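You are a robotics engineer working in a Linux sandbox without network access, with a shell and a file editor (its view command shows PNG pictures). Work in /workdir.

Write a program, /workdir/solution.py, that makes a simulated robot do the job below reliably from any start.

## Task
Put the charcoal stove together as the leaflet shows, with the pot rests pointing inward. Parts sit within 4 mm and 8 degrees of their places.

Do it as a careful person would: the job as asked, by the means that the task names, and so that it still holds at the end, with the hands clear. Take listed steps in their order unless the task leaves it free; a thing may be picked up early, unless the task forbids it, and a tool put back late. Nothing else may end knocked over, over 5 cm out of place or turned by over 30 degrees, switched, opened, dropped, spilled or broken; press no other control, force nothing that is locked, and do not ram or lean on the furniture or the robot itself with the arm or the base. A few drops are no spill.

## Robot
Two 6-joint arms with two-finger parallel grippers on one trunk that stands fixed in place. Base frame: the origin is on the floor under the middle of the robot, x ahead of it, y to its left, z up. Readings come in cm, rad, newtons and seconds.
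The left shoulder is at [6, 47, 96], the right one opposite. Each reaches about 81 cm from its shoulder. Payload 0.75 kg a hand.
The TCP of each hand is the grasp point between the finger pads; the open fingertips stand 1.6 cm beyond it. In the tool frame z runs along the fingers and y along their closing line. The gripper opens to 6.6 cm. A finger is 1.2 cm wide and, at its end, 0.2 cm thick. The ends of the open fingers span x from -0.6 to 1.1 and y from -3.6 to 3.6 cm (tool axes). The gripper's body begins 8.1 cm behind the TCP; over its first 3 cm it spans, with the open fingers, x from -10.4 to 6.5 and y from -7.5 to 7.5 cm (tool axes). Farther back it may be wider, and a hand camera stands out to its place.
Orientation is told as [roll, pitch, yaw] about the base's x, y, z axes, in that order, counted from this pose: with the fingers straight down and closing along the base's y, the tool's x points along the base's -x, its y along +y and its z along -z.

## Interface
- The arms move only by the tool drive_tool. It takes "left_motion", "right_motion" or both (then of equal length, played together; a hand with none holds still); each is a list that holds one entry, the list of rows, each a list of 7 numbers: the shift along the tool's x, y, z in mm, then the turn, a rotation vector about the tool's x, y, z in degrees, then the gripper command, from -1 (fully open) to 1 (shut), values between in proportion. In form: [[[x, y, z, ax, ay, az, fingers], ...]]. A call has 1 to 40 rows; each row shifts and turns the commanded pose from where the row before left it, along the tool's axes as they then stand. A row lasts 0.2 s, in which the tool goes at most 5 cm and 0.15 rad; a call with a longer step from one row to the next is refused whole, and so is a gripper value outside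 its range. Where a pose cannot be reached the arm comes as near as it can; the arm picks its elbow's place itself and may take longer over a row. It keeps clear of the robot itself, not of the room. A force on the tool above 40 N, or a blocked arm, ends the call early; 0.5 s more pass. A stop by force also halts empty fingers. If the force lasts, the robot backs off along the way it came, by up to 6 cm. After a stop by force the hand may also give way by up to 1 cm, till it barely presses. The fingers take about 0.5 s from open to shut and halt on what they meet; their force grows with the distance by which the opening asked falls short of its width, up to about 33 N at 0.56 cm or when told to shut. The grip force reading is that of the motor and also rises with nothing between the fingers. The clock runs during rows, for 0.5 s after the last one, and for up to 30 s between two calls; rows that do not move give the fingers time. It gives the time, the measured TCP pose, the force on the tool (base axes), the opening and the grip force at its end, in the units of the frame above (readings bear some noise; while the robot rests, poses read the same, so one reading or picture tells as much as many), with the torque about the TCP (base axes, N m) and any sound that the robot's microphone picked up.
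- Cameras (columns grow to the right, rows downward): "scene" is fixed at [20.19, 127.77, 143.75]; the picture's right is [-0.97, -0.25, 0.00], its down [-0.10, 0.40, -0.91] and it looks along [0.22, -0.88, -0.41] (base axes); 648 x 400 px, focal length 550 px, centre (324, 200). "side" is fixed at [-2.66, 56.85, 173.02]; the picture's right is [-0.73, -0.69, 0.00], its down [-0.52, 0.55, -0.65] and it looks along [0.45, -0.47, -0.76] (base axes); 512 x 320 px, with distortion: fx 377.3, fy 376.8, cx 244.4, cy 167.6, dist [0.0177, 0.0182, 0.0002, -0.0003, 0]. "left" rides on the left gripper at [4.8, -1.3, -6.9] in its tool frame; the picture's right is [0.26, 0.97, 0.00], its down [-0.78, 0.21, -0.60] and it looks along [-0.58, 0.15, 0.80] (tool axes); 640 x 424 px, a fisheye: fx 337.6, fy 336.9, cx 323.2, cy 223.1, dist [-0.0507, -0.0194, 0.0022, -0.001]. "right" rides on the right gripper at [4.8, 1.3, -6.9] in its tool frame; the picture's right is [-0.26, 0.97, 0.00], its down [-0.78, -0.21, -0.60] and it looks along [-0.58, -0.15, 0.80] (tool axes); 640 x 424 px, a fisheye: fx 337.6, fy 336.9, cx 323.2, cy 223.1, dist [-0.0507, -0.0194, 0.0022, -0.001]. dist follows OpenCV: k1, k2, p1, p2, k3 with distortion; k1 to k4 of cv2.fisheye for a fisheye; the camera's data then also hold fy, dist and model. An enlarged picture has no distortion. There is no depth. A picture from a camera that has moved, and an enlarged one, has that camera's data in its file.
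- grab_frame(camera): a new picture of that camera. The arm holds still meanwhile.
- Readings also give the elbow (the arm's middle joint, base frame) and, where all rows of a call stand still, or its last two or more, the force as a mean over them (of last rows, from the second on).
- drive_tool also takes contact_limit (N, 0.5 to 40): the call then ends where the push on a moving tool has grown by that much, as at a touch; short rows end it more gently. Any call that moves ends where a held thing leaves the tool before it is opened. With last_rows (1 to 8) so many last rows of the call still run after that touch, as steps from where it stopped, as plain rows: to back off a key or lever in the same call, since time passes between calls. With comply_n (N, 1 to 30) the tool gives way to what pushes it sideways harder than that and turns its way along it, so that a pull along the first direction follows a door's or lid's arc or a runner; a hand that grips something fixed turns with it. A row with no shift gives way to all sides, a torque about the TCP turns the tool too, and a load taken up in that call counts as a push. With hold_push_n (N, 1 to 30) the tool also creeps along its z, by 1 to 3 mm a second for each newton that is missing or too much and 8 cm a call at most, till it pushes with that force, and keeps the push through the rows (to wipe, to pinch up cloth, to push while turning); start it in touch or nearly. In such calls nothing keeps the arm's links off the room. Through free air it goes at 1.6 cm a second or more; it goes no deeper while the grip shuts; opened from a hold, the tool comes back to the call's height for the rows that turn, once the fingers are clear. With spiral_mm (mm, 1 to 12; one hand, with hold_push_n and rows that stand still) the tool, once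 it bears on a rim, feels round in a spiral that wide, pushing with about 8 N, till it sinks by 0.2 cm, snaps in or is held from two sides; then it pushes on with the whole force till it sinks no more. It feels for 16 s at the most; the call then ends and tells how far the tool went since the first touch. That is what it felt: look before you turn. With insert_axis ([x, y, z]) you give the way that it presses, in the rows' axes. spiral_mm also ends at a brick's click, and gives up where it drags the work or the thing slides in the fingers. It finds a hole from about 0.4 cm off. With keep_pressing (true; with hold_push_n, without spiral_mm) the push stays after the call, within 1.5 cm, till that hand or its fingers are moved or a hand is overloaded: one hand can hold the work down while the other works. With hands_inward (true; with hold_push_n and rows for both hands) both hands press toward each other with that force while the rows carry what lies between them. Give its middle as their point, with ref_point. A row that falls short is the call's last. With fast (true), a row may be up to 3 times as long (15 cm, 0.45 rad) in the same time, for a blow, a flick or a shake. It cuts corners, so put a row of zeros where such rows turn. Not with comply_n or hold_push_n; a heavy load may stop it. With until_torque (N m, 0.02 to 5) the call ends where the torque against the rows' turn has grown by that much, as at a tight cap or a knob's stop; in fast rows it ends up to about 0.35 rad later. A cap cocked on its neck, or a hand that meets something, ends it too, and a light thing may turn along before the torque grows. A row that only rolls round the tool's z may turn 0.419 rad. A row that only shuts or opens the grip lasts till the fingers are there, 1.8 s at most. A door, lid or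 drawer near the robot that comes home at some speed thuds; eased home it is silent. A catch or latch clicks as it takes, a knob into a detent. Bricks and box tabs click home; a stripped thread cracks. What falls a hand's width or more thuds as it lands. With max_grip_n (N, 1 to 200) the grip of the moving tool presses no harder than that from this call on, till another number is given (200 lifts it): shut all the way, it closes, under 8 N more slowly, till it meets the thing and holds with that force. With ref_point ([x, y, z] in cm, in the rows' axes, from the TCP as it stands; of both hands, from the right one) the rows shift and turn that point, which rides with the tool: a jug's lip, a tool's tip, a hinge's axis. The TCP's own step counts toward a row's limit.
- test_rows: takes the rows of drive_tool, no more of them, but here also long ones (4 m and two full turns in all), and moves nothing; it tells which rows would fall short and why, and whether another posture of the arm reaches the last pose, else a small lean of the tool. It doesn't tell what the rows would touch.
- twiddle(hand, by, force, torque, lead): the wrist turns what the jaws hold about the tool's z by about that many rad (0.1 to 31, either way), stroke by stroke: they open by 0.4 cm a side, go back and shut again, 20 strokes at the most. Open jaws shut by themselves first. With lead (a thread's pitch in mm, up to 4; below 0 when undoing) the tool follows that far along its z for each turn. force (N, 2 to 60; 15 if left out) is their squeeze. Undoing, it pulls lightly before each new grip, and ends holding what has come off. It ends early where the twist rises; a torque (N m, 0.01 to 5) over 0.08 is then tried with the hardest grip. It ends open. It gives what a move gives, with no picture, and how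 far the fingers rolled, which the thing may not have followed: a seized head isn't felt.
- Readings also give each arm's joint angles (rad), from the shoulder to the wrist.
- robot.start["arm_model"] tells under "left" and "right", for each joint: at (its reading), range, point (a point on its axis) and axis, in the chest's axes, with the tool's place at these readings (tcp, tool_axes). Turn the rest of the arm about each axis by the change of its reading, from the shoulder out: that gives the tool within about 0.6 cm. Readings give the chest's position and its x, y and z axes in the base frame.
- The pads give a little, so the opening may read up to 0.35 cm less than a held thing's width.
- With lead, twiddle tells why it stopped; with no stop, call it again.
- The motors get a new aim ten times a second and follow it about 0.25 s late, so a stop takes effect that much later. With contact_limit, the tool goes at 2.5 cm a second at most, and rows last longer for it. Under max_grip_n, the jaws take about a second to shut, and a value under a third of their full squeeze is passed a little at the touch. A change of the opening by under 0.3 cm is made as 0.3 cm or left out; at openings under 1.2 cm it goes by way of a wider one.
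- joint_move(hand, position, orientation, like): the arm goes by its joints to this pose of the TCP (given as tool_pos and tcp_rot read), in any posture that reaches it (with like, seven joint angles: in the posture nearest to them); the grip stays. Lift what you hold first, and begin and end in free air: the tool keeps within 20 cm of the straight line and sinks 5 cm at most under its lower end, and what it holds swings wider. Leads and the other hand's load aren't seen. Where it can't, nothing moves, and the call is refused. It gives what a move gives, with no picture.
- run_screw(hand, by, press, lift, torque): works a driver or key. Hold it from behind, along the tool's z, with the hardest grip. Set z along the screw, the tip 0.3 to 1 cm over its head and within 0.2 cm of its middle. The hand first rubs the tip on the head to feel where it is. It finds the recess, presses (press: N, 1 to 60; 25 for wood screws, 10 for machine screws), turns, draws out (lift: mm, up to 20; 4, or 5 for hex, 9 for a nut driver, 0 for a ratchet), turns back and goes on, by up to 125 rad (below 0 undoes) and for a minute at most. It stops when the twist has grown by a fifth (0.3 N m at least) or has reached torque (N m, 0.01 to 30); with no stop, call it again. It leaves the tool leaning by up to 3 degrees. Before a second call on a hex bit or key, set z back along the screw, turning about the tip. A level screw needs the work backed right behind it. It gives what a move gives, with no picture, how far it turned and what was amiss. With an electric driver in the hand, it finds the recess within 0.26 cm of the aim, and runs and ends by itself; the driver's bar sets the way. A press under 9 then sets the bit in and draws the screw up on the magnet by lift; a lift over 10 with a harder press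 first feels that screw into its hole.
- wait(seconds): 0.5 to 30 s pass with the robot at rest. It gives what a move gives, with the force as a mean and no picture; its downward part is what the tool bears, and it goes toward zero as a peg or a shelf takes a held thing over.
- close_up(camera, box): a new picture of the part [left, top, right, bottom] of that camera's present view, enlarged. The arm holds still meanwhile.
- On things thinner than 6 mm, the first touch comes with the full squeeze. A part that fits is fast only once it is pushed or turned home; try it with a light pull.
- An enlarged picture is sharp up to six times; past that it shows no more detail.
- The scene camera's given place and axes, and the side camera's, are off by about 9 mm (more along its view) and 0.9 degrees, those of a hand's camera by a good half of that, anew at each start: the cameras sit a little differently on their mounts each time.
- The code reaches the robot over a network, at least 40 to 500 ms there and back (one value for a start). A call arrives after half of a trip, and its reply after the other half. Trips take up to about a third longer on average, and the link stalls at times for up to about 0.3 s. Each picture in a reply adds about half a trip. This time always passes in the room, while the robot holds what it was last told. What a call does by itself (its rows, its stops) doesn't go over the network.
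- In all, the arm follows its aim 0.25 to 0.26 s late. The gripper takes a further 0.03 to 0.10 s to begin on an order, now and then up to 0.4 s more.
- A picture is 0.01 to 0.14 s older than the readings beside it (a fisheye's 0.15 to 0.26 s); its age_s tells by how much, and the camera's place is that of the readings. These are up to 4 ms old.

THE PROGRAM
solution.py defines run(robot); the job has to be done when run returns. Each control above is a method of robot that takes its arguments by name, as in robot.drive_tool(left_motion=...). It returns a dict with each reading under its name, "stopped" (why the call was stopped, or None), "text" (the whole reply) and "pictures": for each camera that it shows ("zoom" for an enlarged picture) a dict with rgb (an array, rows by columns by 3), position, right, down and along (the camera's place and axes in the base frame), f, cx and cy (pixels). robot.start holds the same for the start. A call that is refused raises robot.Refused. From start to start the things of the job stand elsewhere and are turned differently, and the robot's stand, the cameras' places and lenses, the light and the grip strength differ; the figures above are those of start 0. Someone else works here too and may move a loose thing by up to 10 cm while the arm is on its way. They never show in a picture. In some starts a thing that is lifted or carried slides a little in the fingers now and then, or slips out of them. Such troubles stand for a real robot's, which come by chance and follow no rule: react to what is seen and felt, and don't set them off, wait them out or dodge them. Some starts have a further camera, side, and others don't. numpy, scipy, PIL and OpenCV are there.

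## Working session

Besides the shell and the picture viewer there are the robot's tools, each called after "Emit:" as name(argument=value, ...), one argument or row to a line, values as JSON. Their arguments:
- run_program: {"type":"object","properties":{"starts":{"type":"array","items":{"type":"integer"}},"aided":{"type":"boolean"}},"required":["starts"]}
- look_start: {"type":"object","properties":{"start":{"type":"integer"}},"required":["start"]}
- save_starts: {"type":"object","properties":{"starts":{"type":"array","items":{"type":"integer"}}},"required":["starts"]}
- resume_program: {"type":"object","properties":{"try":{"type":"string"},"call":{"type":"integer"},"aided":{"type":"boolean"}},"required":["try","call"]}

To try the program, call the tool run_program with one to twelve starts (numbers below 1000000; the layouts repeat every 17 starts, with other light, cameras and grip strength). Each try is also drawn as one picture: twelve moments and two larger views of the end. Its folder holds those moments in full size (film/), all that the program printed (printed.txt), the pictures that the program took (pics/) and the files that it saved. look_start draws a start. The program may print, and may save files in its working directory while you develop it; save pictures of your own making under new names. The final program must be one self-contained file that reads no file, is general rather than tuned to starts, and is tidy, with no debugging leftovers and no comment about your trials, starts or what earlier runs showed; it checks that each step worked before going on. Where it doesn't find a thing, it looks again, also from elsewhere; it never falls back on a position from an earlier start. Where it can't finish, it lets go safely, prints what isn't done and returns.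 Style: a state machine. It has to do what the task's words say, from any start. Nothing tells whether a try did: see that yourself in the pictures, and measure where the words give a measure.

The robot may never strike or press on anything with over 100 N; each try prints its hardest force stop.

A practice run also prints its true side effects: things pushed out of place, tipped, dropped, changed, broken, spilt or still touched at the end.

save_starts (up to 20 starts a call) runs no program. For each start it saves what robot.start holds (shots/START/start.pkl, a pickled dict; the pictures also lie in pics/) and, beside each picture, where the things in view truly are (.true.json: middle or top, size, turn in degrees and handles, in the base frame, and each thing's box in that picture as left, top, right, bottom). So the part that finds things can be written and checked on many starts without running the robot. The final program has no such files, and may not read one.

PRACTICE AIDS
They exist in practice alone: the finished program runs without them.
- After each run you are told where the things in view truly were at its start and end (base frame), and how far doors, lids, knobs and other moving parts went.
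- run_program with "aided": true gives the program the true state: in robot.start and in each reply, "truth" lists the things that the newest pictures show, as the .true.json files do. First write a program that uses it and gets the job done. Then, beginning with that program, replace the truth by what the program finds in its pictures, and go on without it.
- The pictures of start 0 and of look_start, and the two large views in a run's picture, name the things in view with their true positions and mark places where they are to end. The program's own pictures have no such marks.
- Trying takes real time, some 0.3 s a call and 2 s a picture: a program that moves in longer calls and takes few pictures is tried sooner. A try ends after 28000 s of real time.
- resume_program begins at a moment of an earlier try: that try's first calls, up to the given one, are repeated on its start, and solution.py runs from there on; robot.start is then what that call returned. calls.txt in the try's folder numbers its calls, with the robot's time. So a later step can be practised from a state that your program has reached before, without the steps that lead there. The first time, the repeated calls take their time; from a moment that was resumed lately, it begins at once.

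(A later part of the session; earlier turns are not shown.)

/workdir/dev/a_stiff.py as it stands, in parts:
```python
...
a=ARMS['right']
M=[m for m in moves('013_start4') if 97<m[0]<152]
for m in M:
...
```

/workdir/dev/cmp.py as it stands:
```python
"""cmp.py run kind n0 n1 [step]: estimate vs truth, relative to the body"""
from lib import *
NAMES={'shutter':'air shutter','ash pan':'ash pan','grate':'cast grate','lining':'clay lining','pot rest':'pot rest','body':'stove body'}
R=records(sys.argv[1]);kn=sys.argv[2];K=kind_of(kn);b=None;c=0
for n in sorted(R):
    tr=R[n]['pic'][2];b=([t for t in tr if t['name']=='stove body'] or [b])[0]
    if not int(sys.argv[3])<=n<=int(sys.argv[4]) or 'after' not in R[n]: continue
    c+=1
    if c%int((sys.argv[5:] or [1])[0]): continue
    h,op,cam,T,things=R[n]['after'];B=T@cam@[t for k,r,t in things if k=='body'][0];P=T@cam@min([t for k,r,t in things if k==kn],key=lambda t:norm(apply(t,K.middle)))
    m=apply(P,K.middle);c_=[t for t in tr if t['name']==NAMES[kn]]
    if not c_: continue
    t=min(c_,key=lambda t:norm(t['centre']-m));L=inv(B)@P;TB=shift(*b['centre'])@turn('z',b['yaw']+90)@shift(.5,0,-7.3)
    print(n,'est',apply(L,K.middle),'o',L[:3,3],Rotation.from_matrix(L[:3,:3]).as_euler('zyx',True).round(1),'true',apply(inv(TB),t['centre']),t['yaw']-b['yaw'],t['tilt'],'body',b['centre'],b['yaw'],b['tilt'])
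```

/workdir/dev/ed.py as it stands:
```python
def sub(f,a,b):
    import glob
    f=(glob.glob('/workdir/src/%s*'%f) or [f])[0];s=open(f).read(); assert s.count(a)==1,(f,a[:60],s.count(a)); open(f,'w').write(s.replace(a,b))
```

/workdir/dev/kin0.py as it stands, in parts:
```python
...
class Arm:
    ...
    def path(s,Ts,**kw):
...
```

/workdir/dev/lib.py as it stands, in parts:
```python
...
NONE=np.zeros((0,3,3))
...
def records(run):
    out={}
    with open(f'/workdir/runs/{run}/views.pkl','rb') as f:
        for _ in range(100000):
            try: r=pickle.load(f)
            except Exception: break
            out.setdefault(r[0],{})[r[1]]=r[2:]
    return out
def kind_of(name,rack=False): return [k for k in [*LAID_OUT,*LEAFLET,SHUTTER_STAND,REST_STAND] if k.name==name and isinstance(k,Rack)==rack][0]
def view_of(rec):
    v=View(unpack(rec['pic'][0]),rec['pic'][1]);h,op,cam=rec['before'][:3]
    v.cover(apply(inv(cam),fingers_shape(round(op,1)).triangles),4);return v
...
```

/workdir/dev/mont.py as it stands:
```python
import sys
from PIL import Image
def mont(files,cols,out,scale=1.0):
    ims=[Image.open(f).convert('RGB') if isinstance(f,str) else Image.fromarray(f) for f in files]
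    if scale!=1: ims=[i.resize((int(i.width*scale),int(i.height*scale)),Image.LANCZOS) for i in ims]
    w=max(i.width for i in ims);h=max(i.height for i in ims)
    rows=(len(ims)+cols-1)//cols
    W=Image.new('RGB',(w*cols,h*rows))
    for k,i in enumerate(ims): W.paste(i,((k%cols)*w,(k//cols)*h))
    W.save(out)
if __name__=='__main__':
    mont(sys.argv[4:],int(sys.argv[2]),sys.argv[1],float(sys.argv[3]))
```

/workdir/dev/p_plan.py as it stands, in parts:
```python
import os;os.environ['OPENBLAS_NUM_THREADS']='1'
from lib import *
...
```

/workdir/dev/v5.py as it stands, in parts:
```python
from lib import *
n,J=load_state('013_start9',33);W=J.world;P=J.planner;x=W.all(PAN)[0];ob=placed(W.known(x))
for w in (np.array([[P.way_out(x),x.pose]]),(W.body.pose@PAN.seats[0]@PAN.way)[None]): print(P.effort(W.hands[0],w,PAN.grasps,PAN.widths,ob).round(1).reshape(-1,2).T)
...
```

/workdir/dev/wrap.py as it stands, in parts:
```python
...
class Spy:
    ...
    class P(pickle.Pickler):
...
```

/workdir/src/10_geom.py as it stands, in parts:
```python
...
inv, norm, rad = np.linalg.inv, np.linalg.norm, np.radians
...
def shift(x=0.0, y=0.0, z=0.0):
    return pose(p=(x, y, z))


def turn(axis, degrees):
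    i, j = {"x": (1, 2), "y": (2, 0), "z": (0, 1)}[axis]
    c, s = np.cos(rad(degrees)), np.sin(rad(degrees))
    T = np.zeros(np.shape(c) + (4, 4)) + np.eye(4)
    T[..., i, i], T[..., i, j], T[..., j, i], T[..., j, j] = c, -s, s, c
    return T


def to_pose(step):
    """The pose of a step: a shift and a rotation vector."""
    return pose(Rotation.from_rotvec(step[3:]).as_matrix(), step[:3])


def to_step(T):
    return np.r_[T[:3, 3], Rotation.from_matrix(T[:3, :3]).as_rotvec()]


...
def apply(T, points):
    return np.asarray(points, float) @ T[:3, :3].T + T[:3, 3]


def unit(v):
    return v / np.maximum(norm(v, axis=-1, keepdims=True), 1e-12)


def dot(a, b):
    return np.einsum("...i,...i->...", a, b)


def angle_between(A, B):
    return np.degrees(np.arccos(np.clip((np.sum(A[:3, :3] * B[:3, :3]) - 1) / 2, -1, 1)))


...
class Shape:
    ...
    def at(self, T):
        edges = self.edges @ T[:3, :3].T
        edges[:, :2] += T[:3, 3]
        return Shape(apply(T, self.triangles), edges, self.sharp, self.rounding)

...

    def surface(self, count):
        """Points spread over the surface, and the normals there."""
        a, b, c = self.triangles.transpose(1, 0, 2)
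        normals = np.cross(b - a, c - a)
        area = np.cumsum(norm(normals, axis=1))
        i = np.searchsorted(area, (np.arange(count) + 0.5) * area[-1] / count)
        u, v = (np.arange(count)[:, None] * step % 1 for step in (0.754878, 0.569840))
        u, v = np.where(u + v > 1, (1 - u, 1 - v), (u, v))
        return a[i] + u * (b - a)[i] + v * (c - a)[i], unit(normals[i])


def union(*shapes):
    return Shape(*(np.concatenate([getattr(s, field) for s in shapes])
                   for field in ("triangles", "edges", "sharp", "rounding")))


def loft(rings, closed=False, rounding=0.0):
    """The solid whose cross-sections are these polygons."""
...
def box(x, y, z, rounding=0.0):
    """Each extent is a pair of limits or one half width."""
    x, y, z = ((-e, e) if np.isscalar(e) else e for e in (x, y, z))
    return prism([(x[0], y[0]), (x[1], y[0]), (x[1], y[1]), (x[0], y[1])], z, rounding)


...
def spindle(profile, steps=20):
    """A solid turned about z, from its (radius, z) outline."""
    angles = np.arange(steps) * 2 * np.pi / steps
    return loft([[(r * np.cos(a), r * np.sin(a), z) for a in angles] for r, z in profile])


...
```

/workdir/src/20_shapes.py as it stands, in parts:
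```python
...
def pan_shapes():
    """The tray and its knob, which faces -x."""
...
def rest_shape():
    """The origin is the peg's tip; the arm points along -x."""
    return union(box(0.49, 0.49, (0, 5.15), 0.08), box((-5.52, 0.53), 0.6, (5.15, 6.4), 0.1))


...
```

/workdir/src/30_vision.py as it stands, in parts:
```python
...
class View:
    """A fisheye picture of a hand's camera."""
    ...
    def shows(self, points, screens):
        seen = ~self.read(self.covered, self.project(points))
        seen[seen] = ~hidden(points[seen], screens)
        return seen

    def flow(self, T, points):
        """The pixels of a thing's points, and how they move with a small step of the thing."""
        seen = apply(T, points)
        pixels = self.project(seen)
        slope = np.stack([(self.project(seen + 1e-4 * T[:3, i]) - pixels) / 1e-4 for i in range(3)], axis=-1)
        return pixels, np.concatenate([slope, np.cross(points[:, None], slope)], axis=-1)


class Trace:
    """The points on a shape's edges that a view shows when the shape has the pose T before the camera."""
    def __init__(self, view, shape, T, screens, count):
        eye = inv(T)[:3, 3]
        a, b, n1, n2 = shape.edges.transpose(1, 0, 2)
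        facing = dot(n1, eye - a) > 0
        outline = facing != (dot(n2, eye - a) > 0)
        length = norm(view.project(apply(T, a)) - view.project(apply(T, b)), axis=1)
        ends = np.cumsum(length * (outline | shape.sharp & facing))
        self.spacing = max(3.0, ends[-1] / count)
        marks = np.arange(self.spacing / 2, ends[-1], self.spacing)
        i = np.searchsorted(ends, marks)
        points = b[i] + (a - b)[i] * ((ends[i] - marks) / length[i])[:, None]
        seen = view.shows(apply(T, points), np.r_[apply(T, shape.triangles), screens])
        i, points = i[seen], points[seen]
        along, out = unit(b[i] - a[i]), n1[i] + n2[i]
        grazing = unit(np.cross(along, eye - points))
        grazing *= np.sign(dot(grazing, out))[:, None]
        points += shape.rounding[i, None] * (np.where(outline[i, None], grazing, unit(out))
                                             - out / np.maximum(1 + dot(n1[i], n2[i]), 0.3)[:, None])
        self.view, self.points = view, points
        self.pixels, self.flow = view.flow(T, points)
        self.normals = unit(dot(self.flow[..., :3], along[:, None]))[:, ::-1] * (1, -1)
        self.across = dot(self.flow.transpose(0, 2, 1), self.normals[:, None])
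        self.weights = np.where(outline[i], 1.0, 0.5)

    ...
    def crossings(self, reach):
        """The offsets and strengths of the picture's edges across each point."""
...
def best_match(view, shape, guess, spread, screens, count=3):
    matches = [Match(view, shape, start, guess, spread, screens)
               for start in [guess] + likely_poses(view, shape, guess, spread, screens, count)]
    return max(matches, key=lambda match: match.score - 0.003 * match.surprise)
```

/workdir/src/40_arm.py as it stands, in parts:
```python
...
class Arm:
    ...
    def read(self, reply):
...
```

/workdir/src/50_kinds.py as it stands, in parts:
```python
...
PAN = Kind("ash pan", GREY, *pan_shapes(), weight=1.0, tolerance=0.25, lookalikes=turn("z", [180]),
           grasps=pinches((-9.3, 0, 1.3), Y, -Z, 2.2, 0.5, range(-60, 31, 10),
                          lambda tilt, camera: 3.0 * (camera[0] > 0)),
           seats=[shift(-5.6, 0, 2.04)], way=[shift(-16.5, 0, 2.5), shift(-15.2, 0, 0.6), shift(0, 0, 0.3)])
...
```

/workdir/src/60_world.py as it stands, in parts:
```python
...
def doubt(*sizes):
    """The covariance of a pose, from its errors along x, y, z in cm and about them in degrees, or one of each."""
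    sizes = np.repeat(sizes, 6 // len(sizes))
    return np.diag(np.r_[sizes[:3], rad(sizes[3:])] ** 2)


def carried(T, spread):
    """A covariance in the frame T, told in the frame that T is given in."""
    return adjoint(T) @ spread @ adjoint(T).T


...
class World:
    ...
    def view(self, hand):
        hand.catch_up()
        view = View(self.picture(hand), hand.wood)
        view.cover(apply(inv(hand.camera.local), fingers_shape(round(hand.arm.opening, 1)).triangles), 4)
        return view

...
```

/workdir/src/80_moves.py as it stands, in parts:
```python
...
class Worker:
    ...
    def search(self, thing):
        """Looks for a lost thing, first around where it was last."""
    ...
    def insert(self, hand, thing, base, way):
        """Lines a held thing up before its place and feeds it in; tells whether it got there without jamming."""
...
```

View /workdir/pics/a.png

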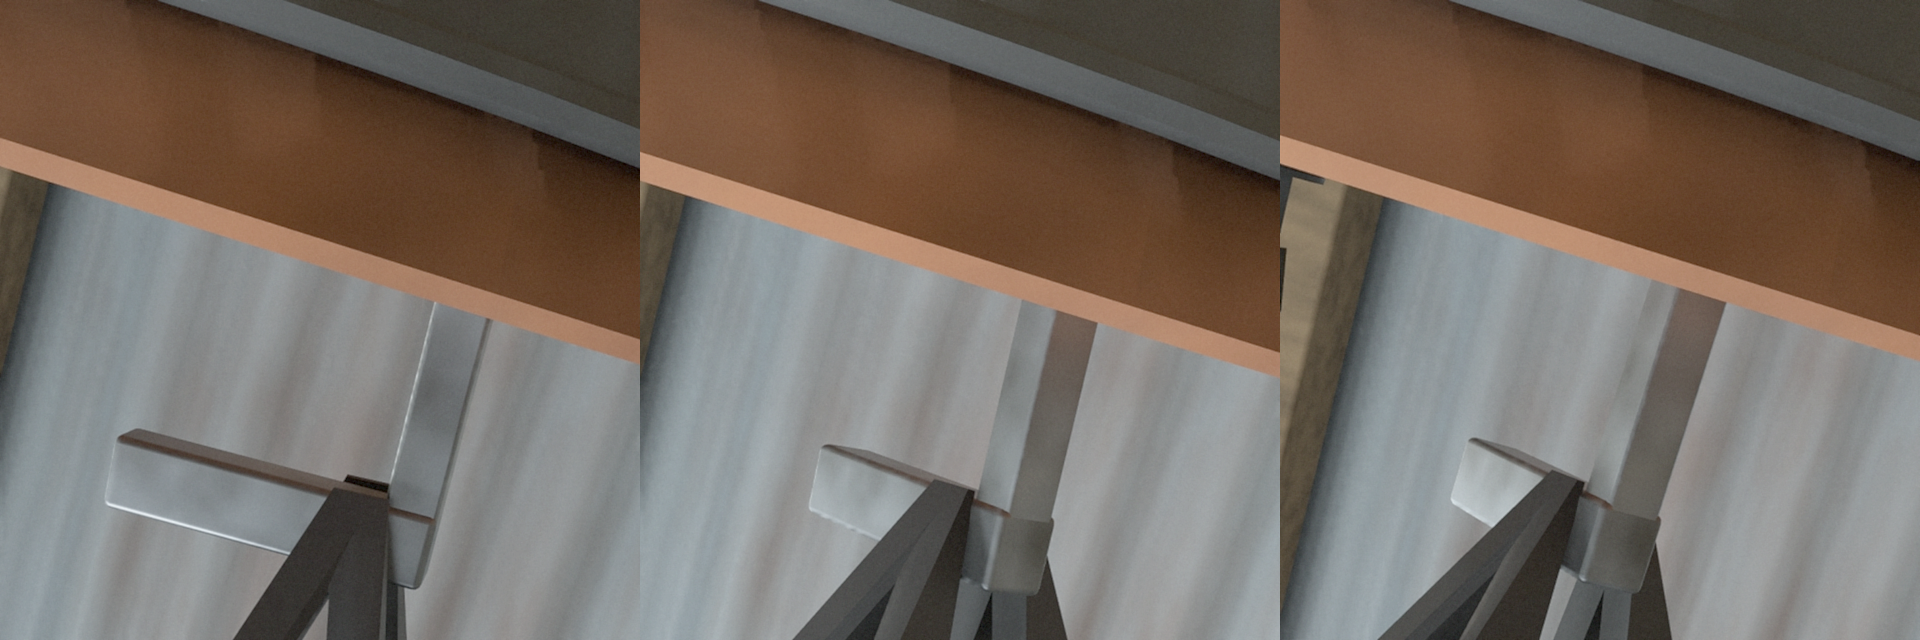

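View /workdir/pics/b.png

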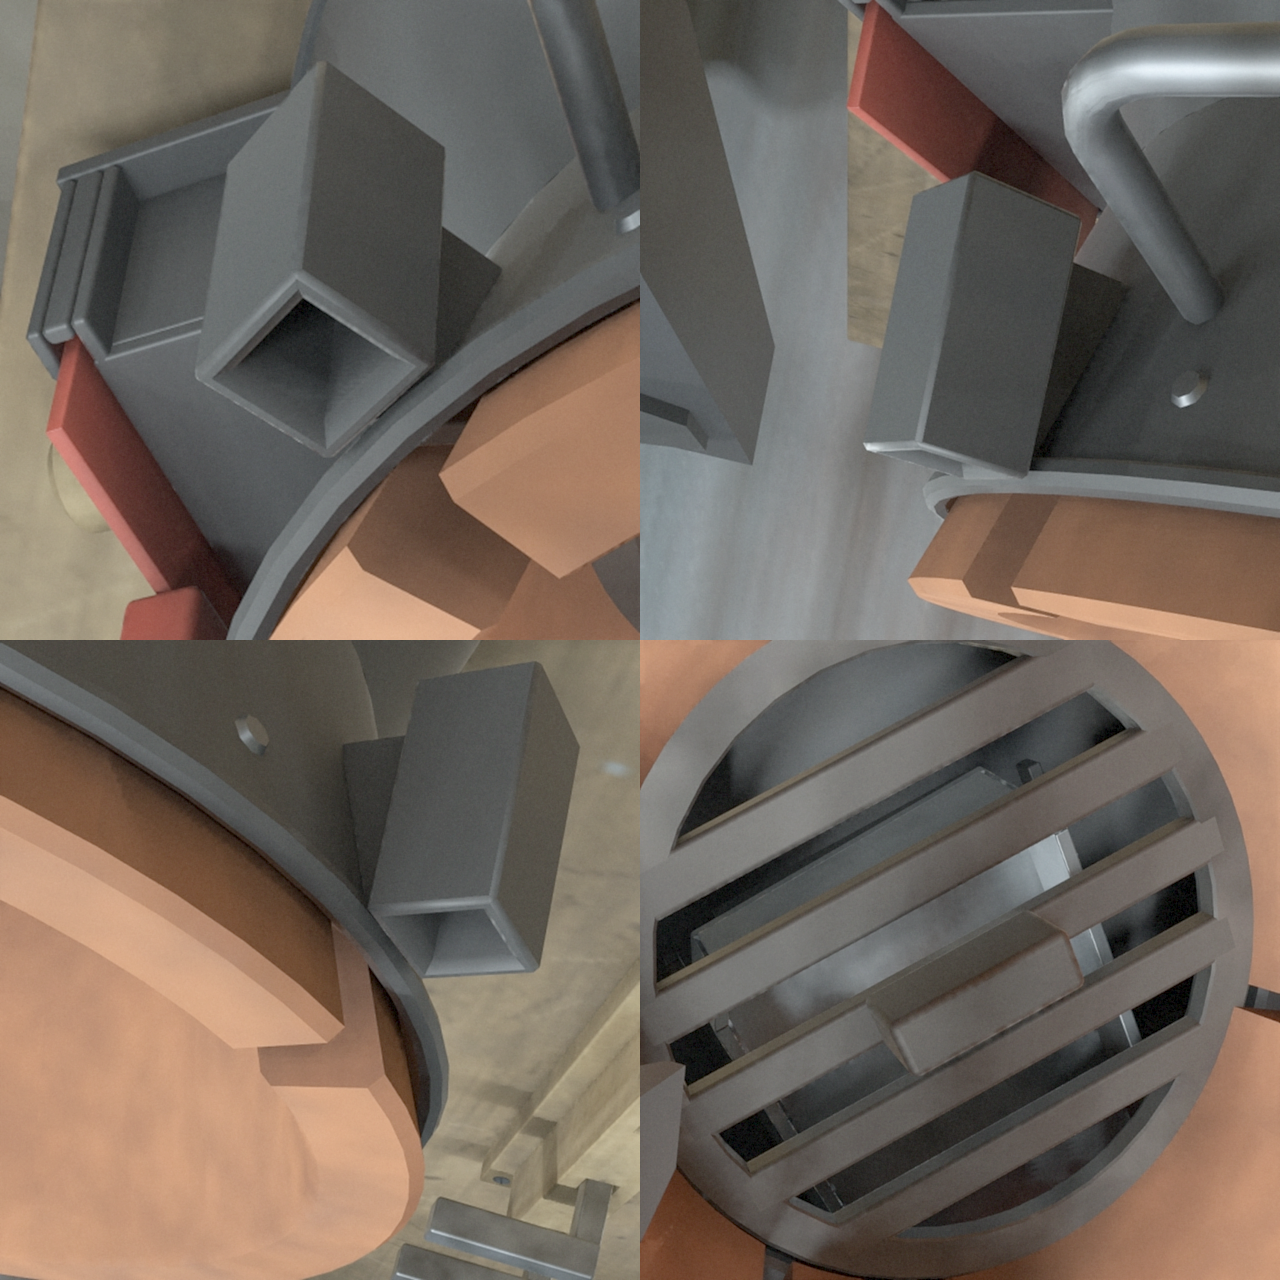

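```bash
cd /workdir; tail -n 22 runs/014_start4/log.txt | cut -c1-150; echo; tail -n 12 runs/014_start3/log.txt | cut -c1-250; echo; grep -n "STATE" runs/014_start9/log.txt | tail -3; cd dev; python3 cmp.py 014_start9 "ash pan" 40 130 2 | cut -c1-125; echo;  python3 cmp.py 014_start1 "ash pan" 70 92 1 | cut -c1-125
```

```text
188 327s   move r [ 46.7 -12.9  85.6] err [-0.37  0.02 -1.46] F [ 17.  14. -13.]
188 327s   move l [30.   8.8 86.9] err [ 0.06 -0.06  0.18] F [  5.  -5. -12.]
189 329s   move r [ 44.8 -12.2  85.6] err [-0.35 -0.14 -1.47] F [ 20.  17. -11.]
189 329s   move l [25.   7.  86.8] err [ 0.22 -0.03  0.06] F [  5.  -7. -13.]
190 331s   move r [ 44.7 -11.6  86.8] err [-0.43  0.38  0.55] F [  6.   8. -10.]
190 331s   move l [24.6  7.2 85.5] err [-0.13  0.22 -0.34] F [-1.  3.  8.]
191 333s   fingers [('r', 1.67, 1.68, 0.0), ('l', 1.67, 1.68, 0.2)]
192 335s   move r [ 47.1 -14.1  96.2] err [ 0.43 -0.55  2.41] F [ 0.  1. -3.]
192 335s   move l [24.  10.2 90.5] err [0.1  0.16 0.41] F [ 1. -2. -1.]
193 342s   move l [ 20.7  46.  108.8] err [-0.34  0.03 -0.25] F [-0. -0. -1.]
194 344s   move r [ 37.1 -12.2 102.3] err [-0.07 -0.36  0.95] F [3. 4. 1.]
195 346s   fingers [('r', 6.6, 6.6, 0.0)]
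196 346s    see r body True [0.77] [-0.20 0.25 -0.30|-0.1 0.4 -0.5] 
196 346s WORLD 74.06 body(35.4 -2.2 44) linin(35.3 39.8 -20) linin(55.2 39.4 134) linin(61.0 22.7 -67) grate(35.4 22.4 87) ash p(30.8 -6.6 44) shutt(3
196 346s STATE choose (484 real 30 cpu)
196 346s STATE pick (484 real 30 cpu) grate left seat 0 cost 0.1 at [35.4 22.4 75.3] tilt 10 [0.  0.2 2.8]
197 351s   move r [ 20.8 -46.  109. ] err [-0.25  0.05 -0.01] F [2. 0. 2.]
198 353s   fingers [('l', 3.4, 3.36, 0.1)]
199 361s   move l [35.1 21.7 81.2] err [-0.7  -0.75 -1.02] F [-2.  2.  1.]
200 361s    see l grate False [0.01 0.11] [0.00 -0.00 -0.00|0.0 0.0 -0.0] 
200 361s STATE recover (497 real 31 cpu)
200 361s END (497 real 31 cpu)

49 113s    see r grate True [0.82] [0.00 0.00 0.00|-0.1 0.0 0.0] grip[0.12 -0.03 0.07|-0.2 0.1 0.2]
49 113s    off beside 0.12 short -0.10
50 115s   move r [ 24.2 -45.9  79.9] err [ 0.05  0.08 -0.1 ] F [ 0. -0. -2.]
51 115s    see r grate True [0.76] [-0.00 0.00 -0.00|0.0 -0.0 -0.0] grip[0.12 -0.02 0.07|-0.2 0.0 0.2]
51 115s    off beside 0.13 short -0.11
52 117s   move r [ 24.1 -45.8  78.4] err [ 0.01  0.1  -0.08] F [ 0. -0. -2.]
53 117s    see r grate True [0.45 0.7 ] [-0.01 -0.00 -0.38|0.8 -0.2 -0.1] grip[0.20 -0.01 0.45|0.1 -0.8 0.3]
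53 117s    off beside 0.12 short -0.46
54 120s !! drive_tool time: 119.5 | left_tool_pos: [20.63, 46.17, 108.67] | left_tcp_rot: [-0.014, -0.005, 0.009] | left_ft_force: [-1.0, 0.2, -0.4] | left_ft_torque: [0.03, 0.01, 0.03] | left_grip_width: 6.59 | left_gripper_force: 0.0 | left_joint a
55 121s !! joint_move time: 120.6 | left_tool_pos: [20.63, 46.18, 108.66] | left_tcp_rot: [-0.014, -0.005, 0.009] | left_ft_force: [-1.9, 0.3, -1.2] | left_ft_torque: [0.03, -0.03, 0.01] | left_grip_width: 6.59 | left_gripper_force: 0.0 | left_joint 
55 121s STATE recover (157 real 19 cpu)
55 121s END (157 real 19 cpu)

69:33 87s STATE pick (110 real 18 cpu) ash pan right seat 0 cost 2.6 at [ 31.7 -14.9  75.4] tilt 10 [-9.1  0.   2.4]
82:43 108s STATE put (133 real 19 cpu)
246:125 235s STATE recover (343 real 26 cpu)
43 est [-21.92 -14.09   4.68] o [-21.98 -15.9    3.51] [-91.8   0.2  -0.9] true [-21.9 -14.3   4.6] 268.0 1 body [53.5, 0.0, 
47 est [-23.19  -0.07   3.79] o [-21.4   -0.07   2.59] [ 0.4  0.1 -0.1] true [-23.1  -0.2   3.9] 0.0 0 body [53.5, 0.0, 81.3]
51 est [-21.59  -0.07   3.78] o [-19.79  -0.07   2.57] [ 0.1  0.2 -0.1] true [-21.5  -0.1   3.8] 0.0 0 body [53.5, 0.0, 81.3]
55 est [-17.51  -0.07   3.8 ] o [-15.71  -0.07   2.59] [-0.2  0.1  0.1] true [-17.4  -0.1   3.8] 0.0 0 body [53.5, 0.0, 81.3]
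59 est [-13.5   -0.04   3.67] o [-11.71  -0.05   2.46] [-0.3  0.3 -0.1] true [-13.4  -0.1   3.7] 0.0 0 body [53.5, 0.0, 81.3]
63 est [-22.73   0.05   4.05] o [-20.82   0.1    3.04] [ 1.  -5.6  0.7] true [-22.7   0.    4.1] 1.0 6 body [53.5, 0.0, 81.3]
67 est [-21.78  -0.04   3.77] o [-19.98  -0.04   2.57] [-0.1  0.2 -0.1] true [-21.7  -0.1   3.8] 0.0 0 body [53.5, 0.0, 81.3]
71 est [-17.66  -0.02   3.68] o [-15.86  -0.03   2.47] [-0.2  0.4 -0.1] true [-17.6   0.    3.7] 0.0 0 body [53.5, 0.0, 81.3]
75 est [-13.64   0.13   3.61] o [-11.85   0.12   2.4 ] [-0.1  0.5 -0.2] true [-13.5   0.1   3.6] 0.0 0 body [53.5, 0.0, 81.3]
79 est [-11.99  -0.09   3.22] o [-10.36  -0.14   1.79] [-1.4  7.6 -0.6] true [-11.5   0.    3.7] 0.0 0 body [53.5, 0.0, 81.3]
83 est [-22.49  -0.02   3.98] o [-20.7   -0.03   2.77] [-0.5  0.1  0.4] true [-22.4  -0.1   4. ] 0.0 0 body [53.5, 0.0, 81.3]
87 est [-19.73  -0.13   3.62] o [-17.93  -0.12   2.42] [ 0.4  0.1 -0. ] true [-19.7  -0.2   3.6] 0.0 0 body [53.5, 0.0, 81.3]
91 est [-17.8    0.07   3.65] o [-16.     0.07   2.44] [ 0.1  0.3 -0.2] true [-17.8   0.    3.7] 0.0 0 body [53.5, 0.0, 81.3]
95 est [-15.71   0.04   3.59] o [-13.91   0.04   2.39] [ 0.3  0.  -0.2] true [-15.7   0.    3.6] 0.0 0 body [53.5, 0.0, 81.3]
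99 est [-12.1   -0.03   3.17] o [-10.46  -0.08   1.75] [-1.1  7.2 -0.4] true [-11.6   0.    3.6] 0.0 0 body [53.5, 0.0, 81.3]
103 est [-22.94  -0.07   3.68] o [-21.13  -0.07   2.49] [ 0.1 -0.1 -0.5] true [-22.9  -0.1   3.7] 0.0 1 body [53.5, 0.0, 81.3
107 est [-21.67  -0.1    3.72] o [-19.87  -0.09   2.52] [ 0.3  0.  -0.2] true [-21.6  -0.1   3.7] 0.0 1 body [53.5, 0.0, 81.3
111 est [-17.74  -0.09   3.5 ] o [-15.95  -0.09   2.29] [ 0.3  0.4 -0.5] true [-17.7  -0.1   3.5] 0.0 1 body [53.5, 0.0, 81.3
115 est [-15.62  -0.05   3.48] o [-13.82  -0.06   2.27] [-0.1  0.2 -0.2] true [-15.6  -0.1   3.5] 0.0 1 body [53.5, 0.0, 81.3
119 est [-11.76  -0.02   3.43] o [-9.97 -0.02  2.21] [ 0.1  0.4 -0.4] true [-11.7   0.    3.5] 0.0 1 body [53.5, 0.0, 81.3] -
123 est [-11.74  -0.11   3.45] o [-9.95 -0.13  2.24] [-0.   0.4 -0.5] true [-11.6  -0.2   3.5] 0.0 1 body [53.5, 0.0, 81.3] -

70 est [-19.43   0.1    3.76] o [-17.63   0.1    2.56] [-0.   0.2  0.1] true [-19.5   0.1   3.8] 0.0 0 body [53.5, 0.0, 81.3]
72 est [-17.58  -0.06   3.66] o [-15.79  -0.07   2.45] [-0.2  0.3 -0.1] true [-17.6   0.    3.7] 0.0 0 body [53.5, 0.0, 81.3]
74 est [-15.55   0.03   3.58] o [-13.76   0.02   2.37] [-0.3  0.3 -0.2] true [-15.6   0.1   3.6] 0.0 1 body [53.5, 0.0, 81.3]
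76 est [-13.8   -0.26   3.12] o [-12.18  -0.41   1.69] [-3.4  7.6 -1.7] true [-13.4   0.2   3.6] 0.0 1 body [53.5, 0.0, 81.3]
78 est [-13.35  -0.41   3.2 ] o [-11.58  -0.45   1.95] [-0.8  1.6 -0.7] true [-13.    0.    3.7] 2.0 6 body [53.5, 0.0, 81.3]
80 est [-13.3   -0.43   3.24] o [-11.52  -0.47   2.01] [-0.7  1.  -0.7] true [-13.   -0.1   3.7] 2.0 6 body [53.5, 0.0, 81.3]
82 est [-11.18  -0.3    3.32] o [-9.39 -0.32  2.1 ] [-0.7  0.7 -0.1] true [-10.8   0.    3.8] 2.0 7 body [53.5, 0.0, 81.3] -9
84 est [-9.42 -0.21  3.45] o [-7.64 -0.25  2.23] [-0.7  0.8 -0.5] true [-9.1  0.1  3.9] 2.0 7 body [53.5, 0.0, 81.3] -90.0 0
86 est [-7.25 -0.11  3.43] o [-5.47 -0.13  2.2 ] [-0.6  0.8 -0.1] true [-6.9  0.1  4. ] 2.0 7 body [53.5, 0.0, 81.3] -90.0 0
91 est [-7.34 -0.15  3.28] o [-5.65 -0.13  1.93] [ 1.3  5.  -0.9] true [-6.9  0.1  3.8] 1.0 6 body [53.5, 0.0, 81.3] -90.0 0
```

```bash
cd /workdir; python3 - <<'E'
import sys; sys.path.insert(0,'dev')
from ed import sub
sub('30','''        points = b[i] + (a - b)[i] * ((ends[i] - marks) / length[i])[:, None]
        seen = view.shows(apply(T, points), np.r_[apply(T, shape.triangles), screens])
        i, points = i[seen], points[seen]
        along, out = unit(b[i] - a[i]), n1[i] + n2[i]
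        grazing = unit(np.cross(along, eye - points))
        grazing *= np.sign(dot(grazing, out))[:, None]
        points += shape.rounding[i, None] * (np.where(outline[i, None], grazing, unit(out))
                                             - out / np.maximum(1 + dot(n1[i], n2[i]), 0.3)[:, None])
        self.view, self.points = view, points
        self.pixels, self.flow = view.flow(T, points)
        self.normals = unit(dot(self.flow[..., :3], along[:, None]))[:, ::-1] * (1, -1)
''','''        share = (ends[i] - marks) / length[i]
        seen = view.shows(apply(T, b[i] + (a - b)[i] * share[:, None]), np.r_[apply(T, shape.triangles), screens])
        i = i[seen]
        self.marks = i, share[seen], outline[i], eye
        self.view, self.points = view, shape.on_edges(*self.marks)
        self.pixels, self.flow = view.flow(T, self.points)
        self.normals = unit(dot(self.flow[..., :3], (b - a)[i, None]))[:, ::-1] * (1, -1)
''')
sub('10','''    def surface(self, count):''','''    def on_edges(self, which, share, outline, eye):
        """Points along some edges, where they show to the eye once the edges are rounded off."""
        a, b, n1, n2 = self.edges[which].transpose(1, 0, 2)
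        points, out = b + (a - b) * share[:, None], n1 + n2
        grazing = unit(np.cross(b - a, eye - points))
        bulge = np.where(outline[:, None], grazing * np.sign(dot(grazing, out))[:, None], unit(out))
        return points + self.rounding[which, None] * (bulge - out / np.maximum(1 + dot(n1, n2), 0.3)[:, None])

    def surface(self, count):''')
E
cat > dev/bundle.py <<'E'
import os;os.environ['OPENBLAS_NUM_THREADS']='1'
from lib import *
import lib,re
FL=re.compile(r'(?<![\w.])\d+\.\d+')
def source(name):
    s=open('/workdir/src/20_shapes.py').read();return re.search(r'def %s\(.*?(?=\n\n\n)'%name,s,re.S).group(0)
class Model:
    """every distinct float literal of the source is a parameter"""
    def __init__(m,src,fixed=(),sd=.1):
        m.src=src;m.keys=[k for k in dict.fromkeys(FL.findall(src)) if k not in fixed];m.p=np.array([float(k) for k in m.keys]);m.p0=m.p.copy();m.sd=sd
        m.g=dict(vars(lib));exec(FL.sub(lambda x:'P[%d]'%m.keys.index(x[0]) if x[0] in m.keys else x[0],src),m.g);m.f=m.g[re.search(r'def (\w+)',src)[1]]
    def shape(m,p=None):
        m.g['P']=m.p if p is None else p;s=m.f();return union(*s) if isinstance(s,tuple) else s
    def text(m): return FL.sub(lambda x:repr(round(float(m.p[m.keys.index(x[0])]),2)) if x[0] in m.keys else x[0],m.src)
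class Zoom(View):
    def __init__(s,p):
        View.__init__(s,{**p,'fy':p.get('fy',p['f']),'dist':[0,0,0,0]});s.covered[3:-3,3:-3]=False
    def project(s,P): return P[...,:2]/np.maximum(P[...,2:],1e-3)*s.focal+s.centre
def slim(v): v.chroma=None;v.tone=v.tone.astype(np.float16);return v
def gather(kn,runs,ok=lambda run,n,T,op:True,maxd=40,most=60):
    out=[];K=kind_of(kn)
    for run in runs:
        for n,rec in sorted(records(run).items()):
            if 'after' not in rec: continue
            h,op,cam,H,things=rec['after']
            for i,(k,r,T) in enumerate(things):
                m=apply(T,K.middle)
                if k==kn and not r and norm(m)<maxd and unit(m)[2]>.7 and ok(run,n,cam@T,op): out.append([run,n,T,rec,i])
    keep=[out.pop(0)];f=lambda o:np.r_[inv(o[2])[:3,3]/norm(apply(o[2],K.middle))*2,np.log(norm(apply(o[2],K.middle)))*3,.15*(np.array(runs)==o[0]),o[1]*.004]
    F=np.array([f(o) for o in out]);d=norm(F-f(keep[0]),axis=1)
    while len(keep)<most and d.max()>0: j=d.argmax();keep.append(out[j]);d=np.minimum(d,norm(F-F[j],axis=1))
    obs=[]
    for run,n,T,rec,i in keep:
        sc=np.concatenate([NONE]+[apply(t,kind_of(k,r).shape.triangles) for j,(k,r,t) in enumerate(rec['after'][4]) if j!=i])
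        obs.append(dict(tag=f'{run[:3]}.{run[9:]}:{n}',v=slim(view_of(rec)),T=T,T0=T,sc=sc))
    return obs
def fit(m,obs,widths=(2.5,2,1.5,1.2,1,.8,.8),prior=doubt(.4,2.5),frozen=0):
    for it,w in enumerate(widths):
        S=m.shape();K=len(m.p);Ss=[m.shape(m.p+1e-3*e) for e in np.eye(K)]
        H=np.eye(K)/m.sd**2;g=(m.p0-m.p)/m.sd**2;loc=[];stat=[]
        for o in obs:
            v=o['v'];t=Trace(v,S,o['T'],o['sc'],900);o['score']=0
            if len(t.points)<20: continue
            z=o.get('z',1);v.tone=v.tone.astype(np.float32);off,st=t.crossings(int(2.5*w*z+1));v.tone=v.tone.astype(np.float16)
            pull=st*np.exp(-.5*(off/w/z)**2);tot=pull.sum(1);r=(pull*off).sum(1)/(tot+1e-9);W=t.weights*min(1,t.spacing/20)*tot/(tot+.25)/(w*z)**2*2
            o['score']=pull.max(1)@t.weights/t.weights.sum()
            A=t.across;B=np.stack([dot(A[:,:3],(s.on_edges(*t.marks)-t.points)/1e-3) for s in Ss],1);bel=inv(carried(shift(*t.points.mean(0)),prior))
            Haa=inv(A.T@(A*W[:,None])+bel);Hab=A.T@(B*W[:,None]);ga=A.T@(W*r)+bel@to_step(inv(o['T'])@o['T0'])
            H+=B.T@(B*W[:,None])-Hab.T@Haa@Hab;g+=B.T@(W*r)-Hab.T@Haa@ga;loc.append((o,Haa,Hab,ga));o['res']=(t,r,pull.max(1))
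        dp=np.linalg.solve(H,g)*(it>=frozen);m.p=m.p+dp
        for o,Haa,Hab,ga in loc: o['T']=o['T']@to_pose(Haa@(ga-Hab@dp))
        print('w',w,'score %.3f'%np.mean([o['score'] for o,*_ in loc]),end='; ',flush=True)
    print();print(' '.join('%s>%.2f(%d)'%(k,p,100*s) for k,p,s in zip(m.keys,m.p,np.sqrt(np.diag(inv(H))))))
def show(m,obs,cols=4,size=400):
    ims=[]
    for o in obs:
        t,r,p=o['res'];lo,hi=t.pixels.min(0)-8,t.pixels.max(0)+8;sc=size/(hi-lo).max();c=(lo+hi)/2
        im=cv2.warpAffine((255*(o['v'].rgb/255)**.65).astype(np.uint8),np.c_[np.eye(2)*sc,size/2-c*sc],(size,size),flags=cv2.INTER_CUBIC)
        for (u,w),a in zip(np.rint((t.pixels-c)*sc+size/2).astype(int),p): im[w,u]=(0,255,0) if a>.3 else (255,0,255)
        cv2.putText(im,o['tag']+' %.2f'%o['score'],(3,12),0,.4,(255,255,0));ims.append(im)
    mont(ims,cols,'/workdir/pics/a.png')
def save(m):
    f='/workdir/src/20_shapes.py';s=open(f).read();open(f,'w').write(s.replace(source(m.f.__name__),m.text()))
RUNS=['013_start1','013_start4','013_start9','013_start13','014_start1','014_start3','014_start4','014_start9']
E
cat > dev/b_pan.py <<'E'
from bundle import *
src='''def pan_shapes():
    """The tray and its knob, which faces -x."""
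    def outline(inset, z):
        half = [(-6.39 + inset, 3.85 - inset), (5.96 - inset * 2 / 5, 3.85 - inset), (6.8 - inset, 3.26 - inset * 2 / 5)]
        return [(x, -y, z) for x, y in half] + [(x, y, z) for x, y in half[::-1]]
    knob = spindle([(0.75, -10.4), (1.1, -10.1), (1.1, -8.66), (0.9, -8.46), (0.4, -8.46), (0.4, -6.39)])
    return (loft([outline(0, 0), outline(0, 2.4), outline(0.2, 2.4), outline(0.2, 0.3)]),
            knob.at(shift(z=1.3) @ turn("y", 90)))'''
m=Model(src,('3.85','10.4','6.8','2.4'),.15)
def ok(run,n,L,op): return op>2.5 or norm(L[:3,3])>13 or min(angle_between(inv(L),g) for g in PAN.grasps)<1.6
obs=gather('ash pan',RUNS,lambda run,n,L,op:ok(run,n,L,op) and n<62,30,50)
fit(m,obs,(2.5,2,2,1.5,1.5,1.2,1,1,1));obs=[o for o in obs if o['score']>0];obs.sort(key=lambda o:norm(o['T'][:3,3]));show(m,obs[0:48:8],3,560)
if sys.argv[1:]: save(m)
E
cd dev; time timeout 500 python3 b_pan.py
```

```text
w 2.5 score 0.729; w 2 score 0.708; w 2 score 0.718; w 1.5 score 0.665; w 1.5 score 0.676; w 1.2 score 0.631; w 1 score 0.599; w 1 score 0.616; w 1 score 0.626; 
6.39>6.15(0) 5.96>5.90(2) 3.26>3.23(0) 0.75>0.83(0) 1.1>1.12(0) 10.1>10.07(0) 8.66>8.45(0) 0.9>0.91(1) 8.46>8.17(1) 0.4>0.41(0) 0.2>0.19(0) 0.3>0.26(0) 1.3>1.33(0)
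real	0m7.395s
user	0m7.072s
sys	0m0.332s
```

View /workdir/pics/a.png

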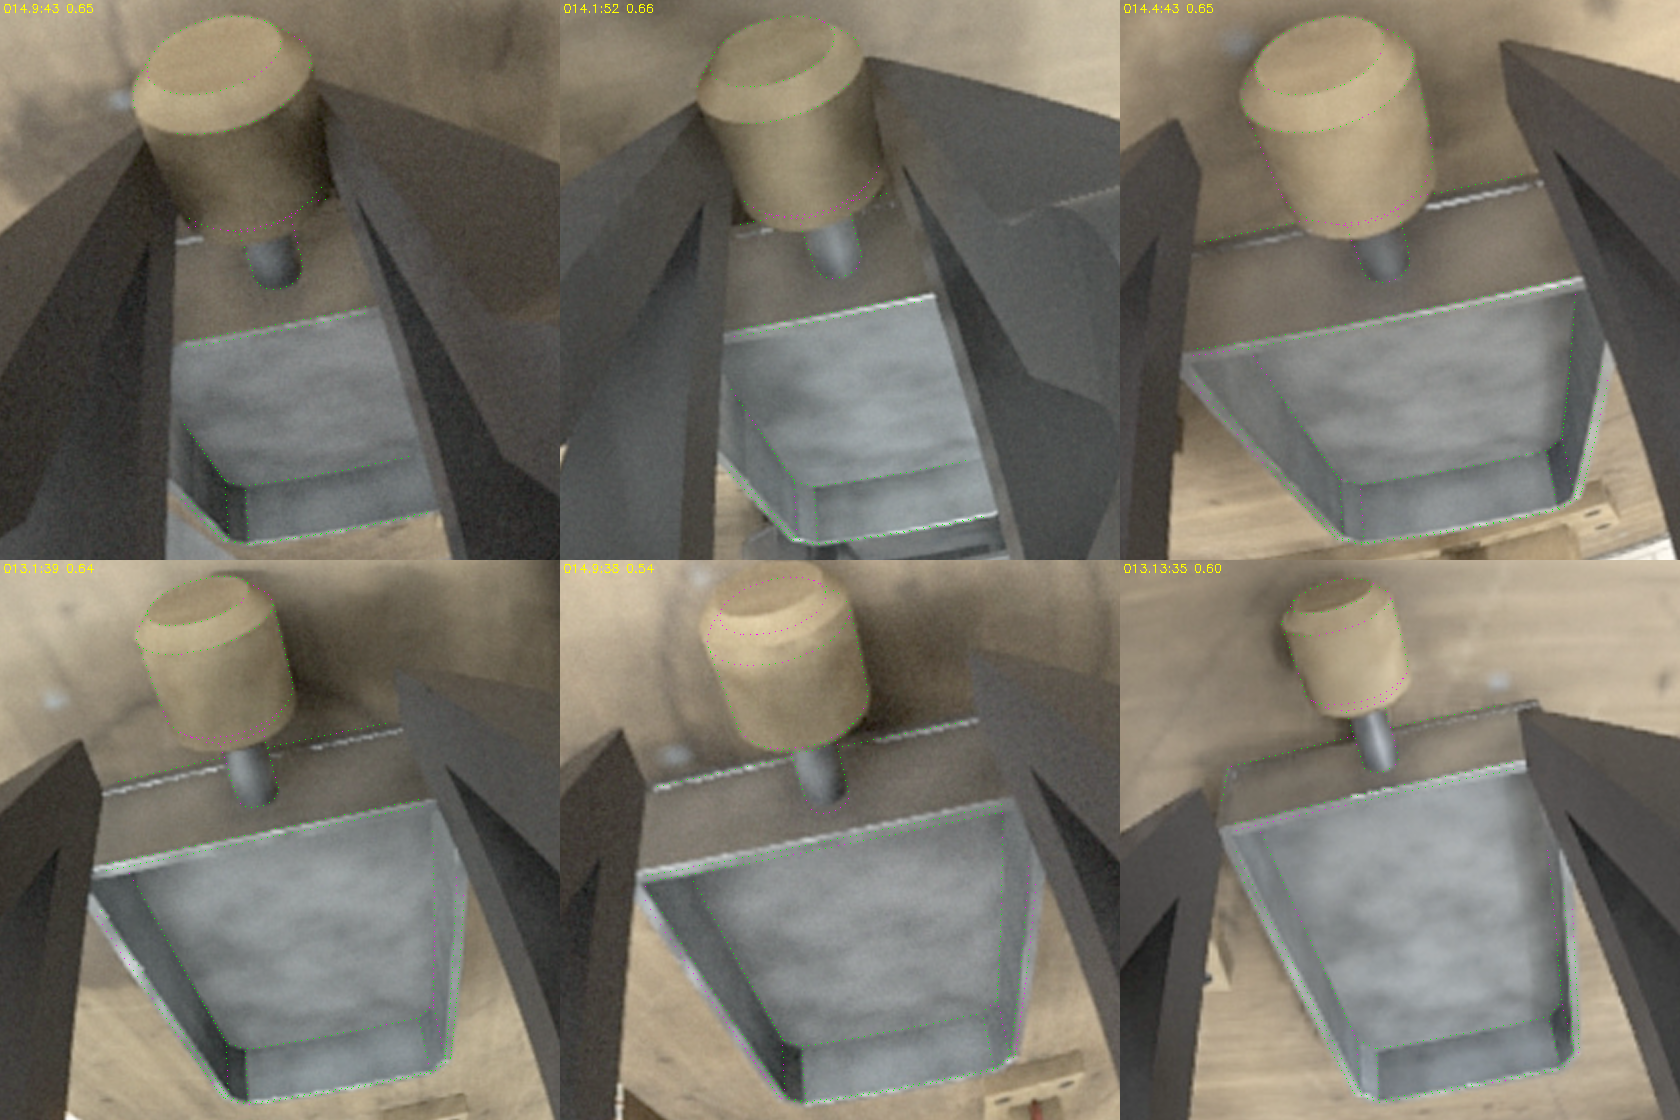

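```bash
cd /workdir/dev; sed -i 's/fit(m,obs,(2.5,2,2,1.5,1.5,1.2,1,1,1))/fit(m,obs,(4,4,3,3,3,3,2.5,2.5,2.5,2,2,2,2)+(1.5,)*8+(1.2,)*8+(1,)*6)/' b_pan.py; sed -i "s/        print('w',w,/        if it%5==0 or it==len(widths)-1: print('w',w,/" bundle.py; timeout 500 python3 b_pan.py
cat > b_rest.py <<'E'
from bundle import *
src='''def rest_shape():
    """The origin is the peg's tip; the arm points along -x."""
    return union(box(0.5, 0.5, (0, 5.2), 0.08), box((-5.6, 0.51), 0.6, (5.2, 6.4), 0.1))'''
m=Model(src,('6.4',),.1)
obs=gather('pot rest',['014_start1'],lambda run,n,L,op:n<319,30,24)
R=records('014_start1');L=min([R[317]['after'][2]@t for k,r,t in R[317]['after'][4] if k=='pot rest'],key=lambda t:norm(t[:3,3]))
for n in (320,322,324,330):
    v=view_of(R[n]);T=inv(R[n]['after'][2])@L;T=best_match(v,m.shape(),T,carried(inv(L),doubt(.1,.2,.1,1,1.5,1)),NONE,6).pose;obs.append(dict(tag=str(n),v=slim(v),T=T,T0=T,sc=NONE))
    print(to_step(R[n]['after'][2]@T@inv(L)))
fit(m,obs,(4,4,3,3,3,3,2.5,2.5,2.5,2,2,2,2)+(1.5,)*8+(1.2,)*8);obs=[o for o in obs if o['score']>0];obs.sort(key=lambda o:norm(o['T'][:3,3]));show(m,obs[0:12:2],3,560)
E
timeout 500 python3 b_rest.py
```

```text
w 4 score 0.790; w 3 score 0.825; w 2 score 0.766; w 1.5 score 0.742; w 1.5 score 0.757; w 1.2 score 0.736; w 1 score 0.716; w 1 score 0.731; 
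6.39>5.89(0) 5.96>6.04(2) 3.26>3.27(0) 0.75>0.92(0) 1.1>1.22(0) 10.1>10.03(0) 8.66>8.68(14) 0.9>1.21(0) 8.46>7.95(0) 0.4>0.45(0) 0.2>0.00(0) 0.3>0.16(0) 1.3>1.19(0)
[ 0.05  0.16  0.01  0.01  0.03 -0.  ]
[ 0.09  0.16 -0.14  0.    0.03  0.01]
[ 0.09  0.14 -0.06  0.   -0.   -0.  ]
[ 0.05  0.14 -0.04 -0.    0.03  0.  ]
w 4 score 0.815; w 3 score 0.844; w 2 score 0.805; w 1.5 score 0.800; w 1.5 score 0.815; w 1.2 score 0.800; w 1.2 score 0.801; 
0.5>0.50(1) 5.2>5.13(2) 0.08>0.09(5) 5.6>5.54(4) 0.51>0.46(1) 0.6>0.56(0) 0.1>-0.05(2)
```

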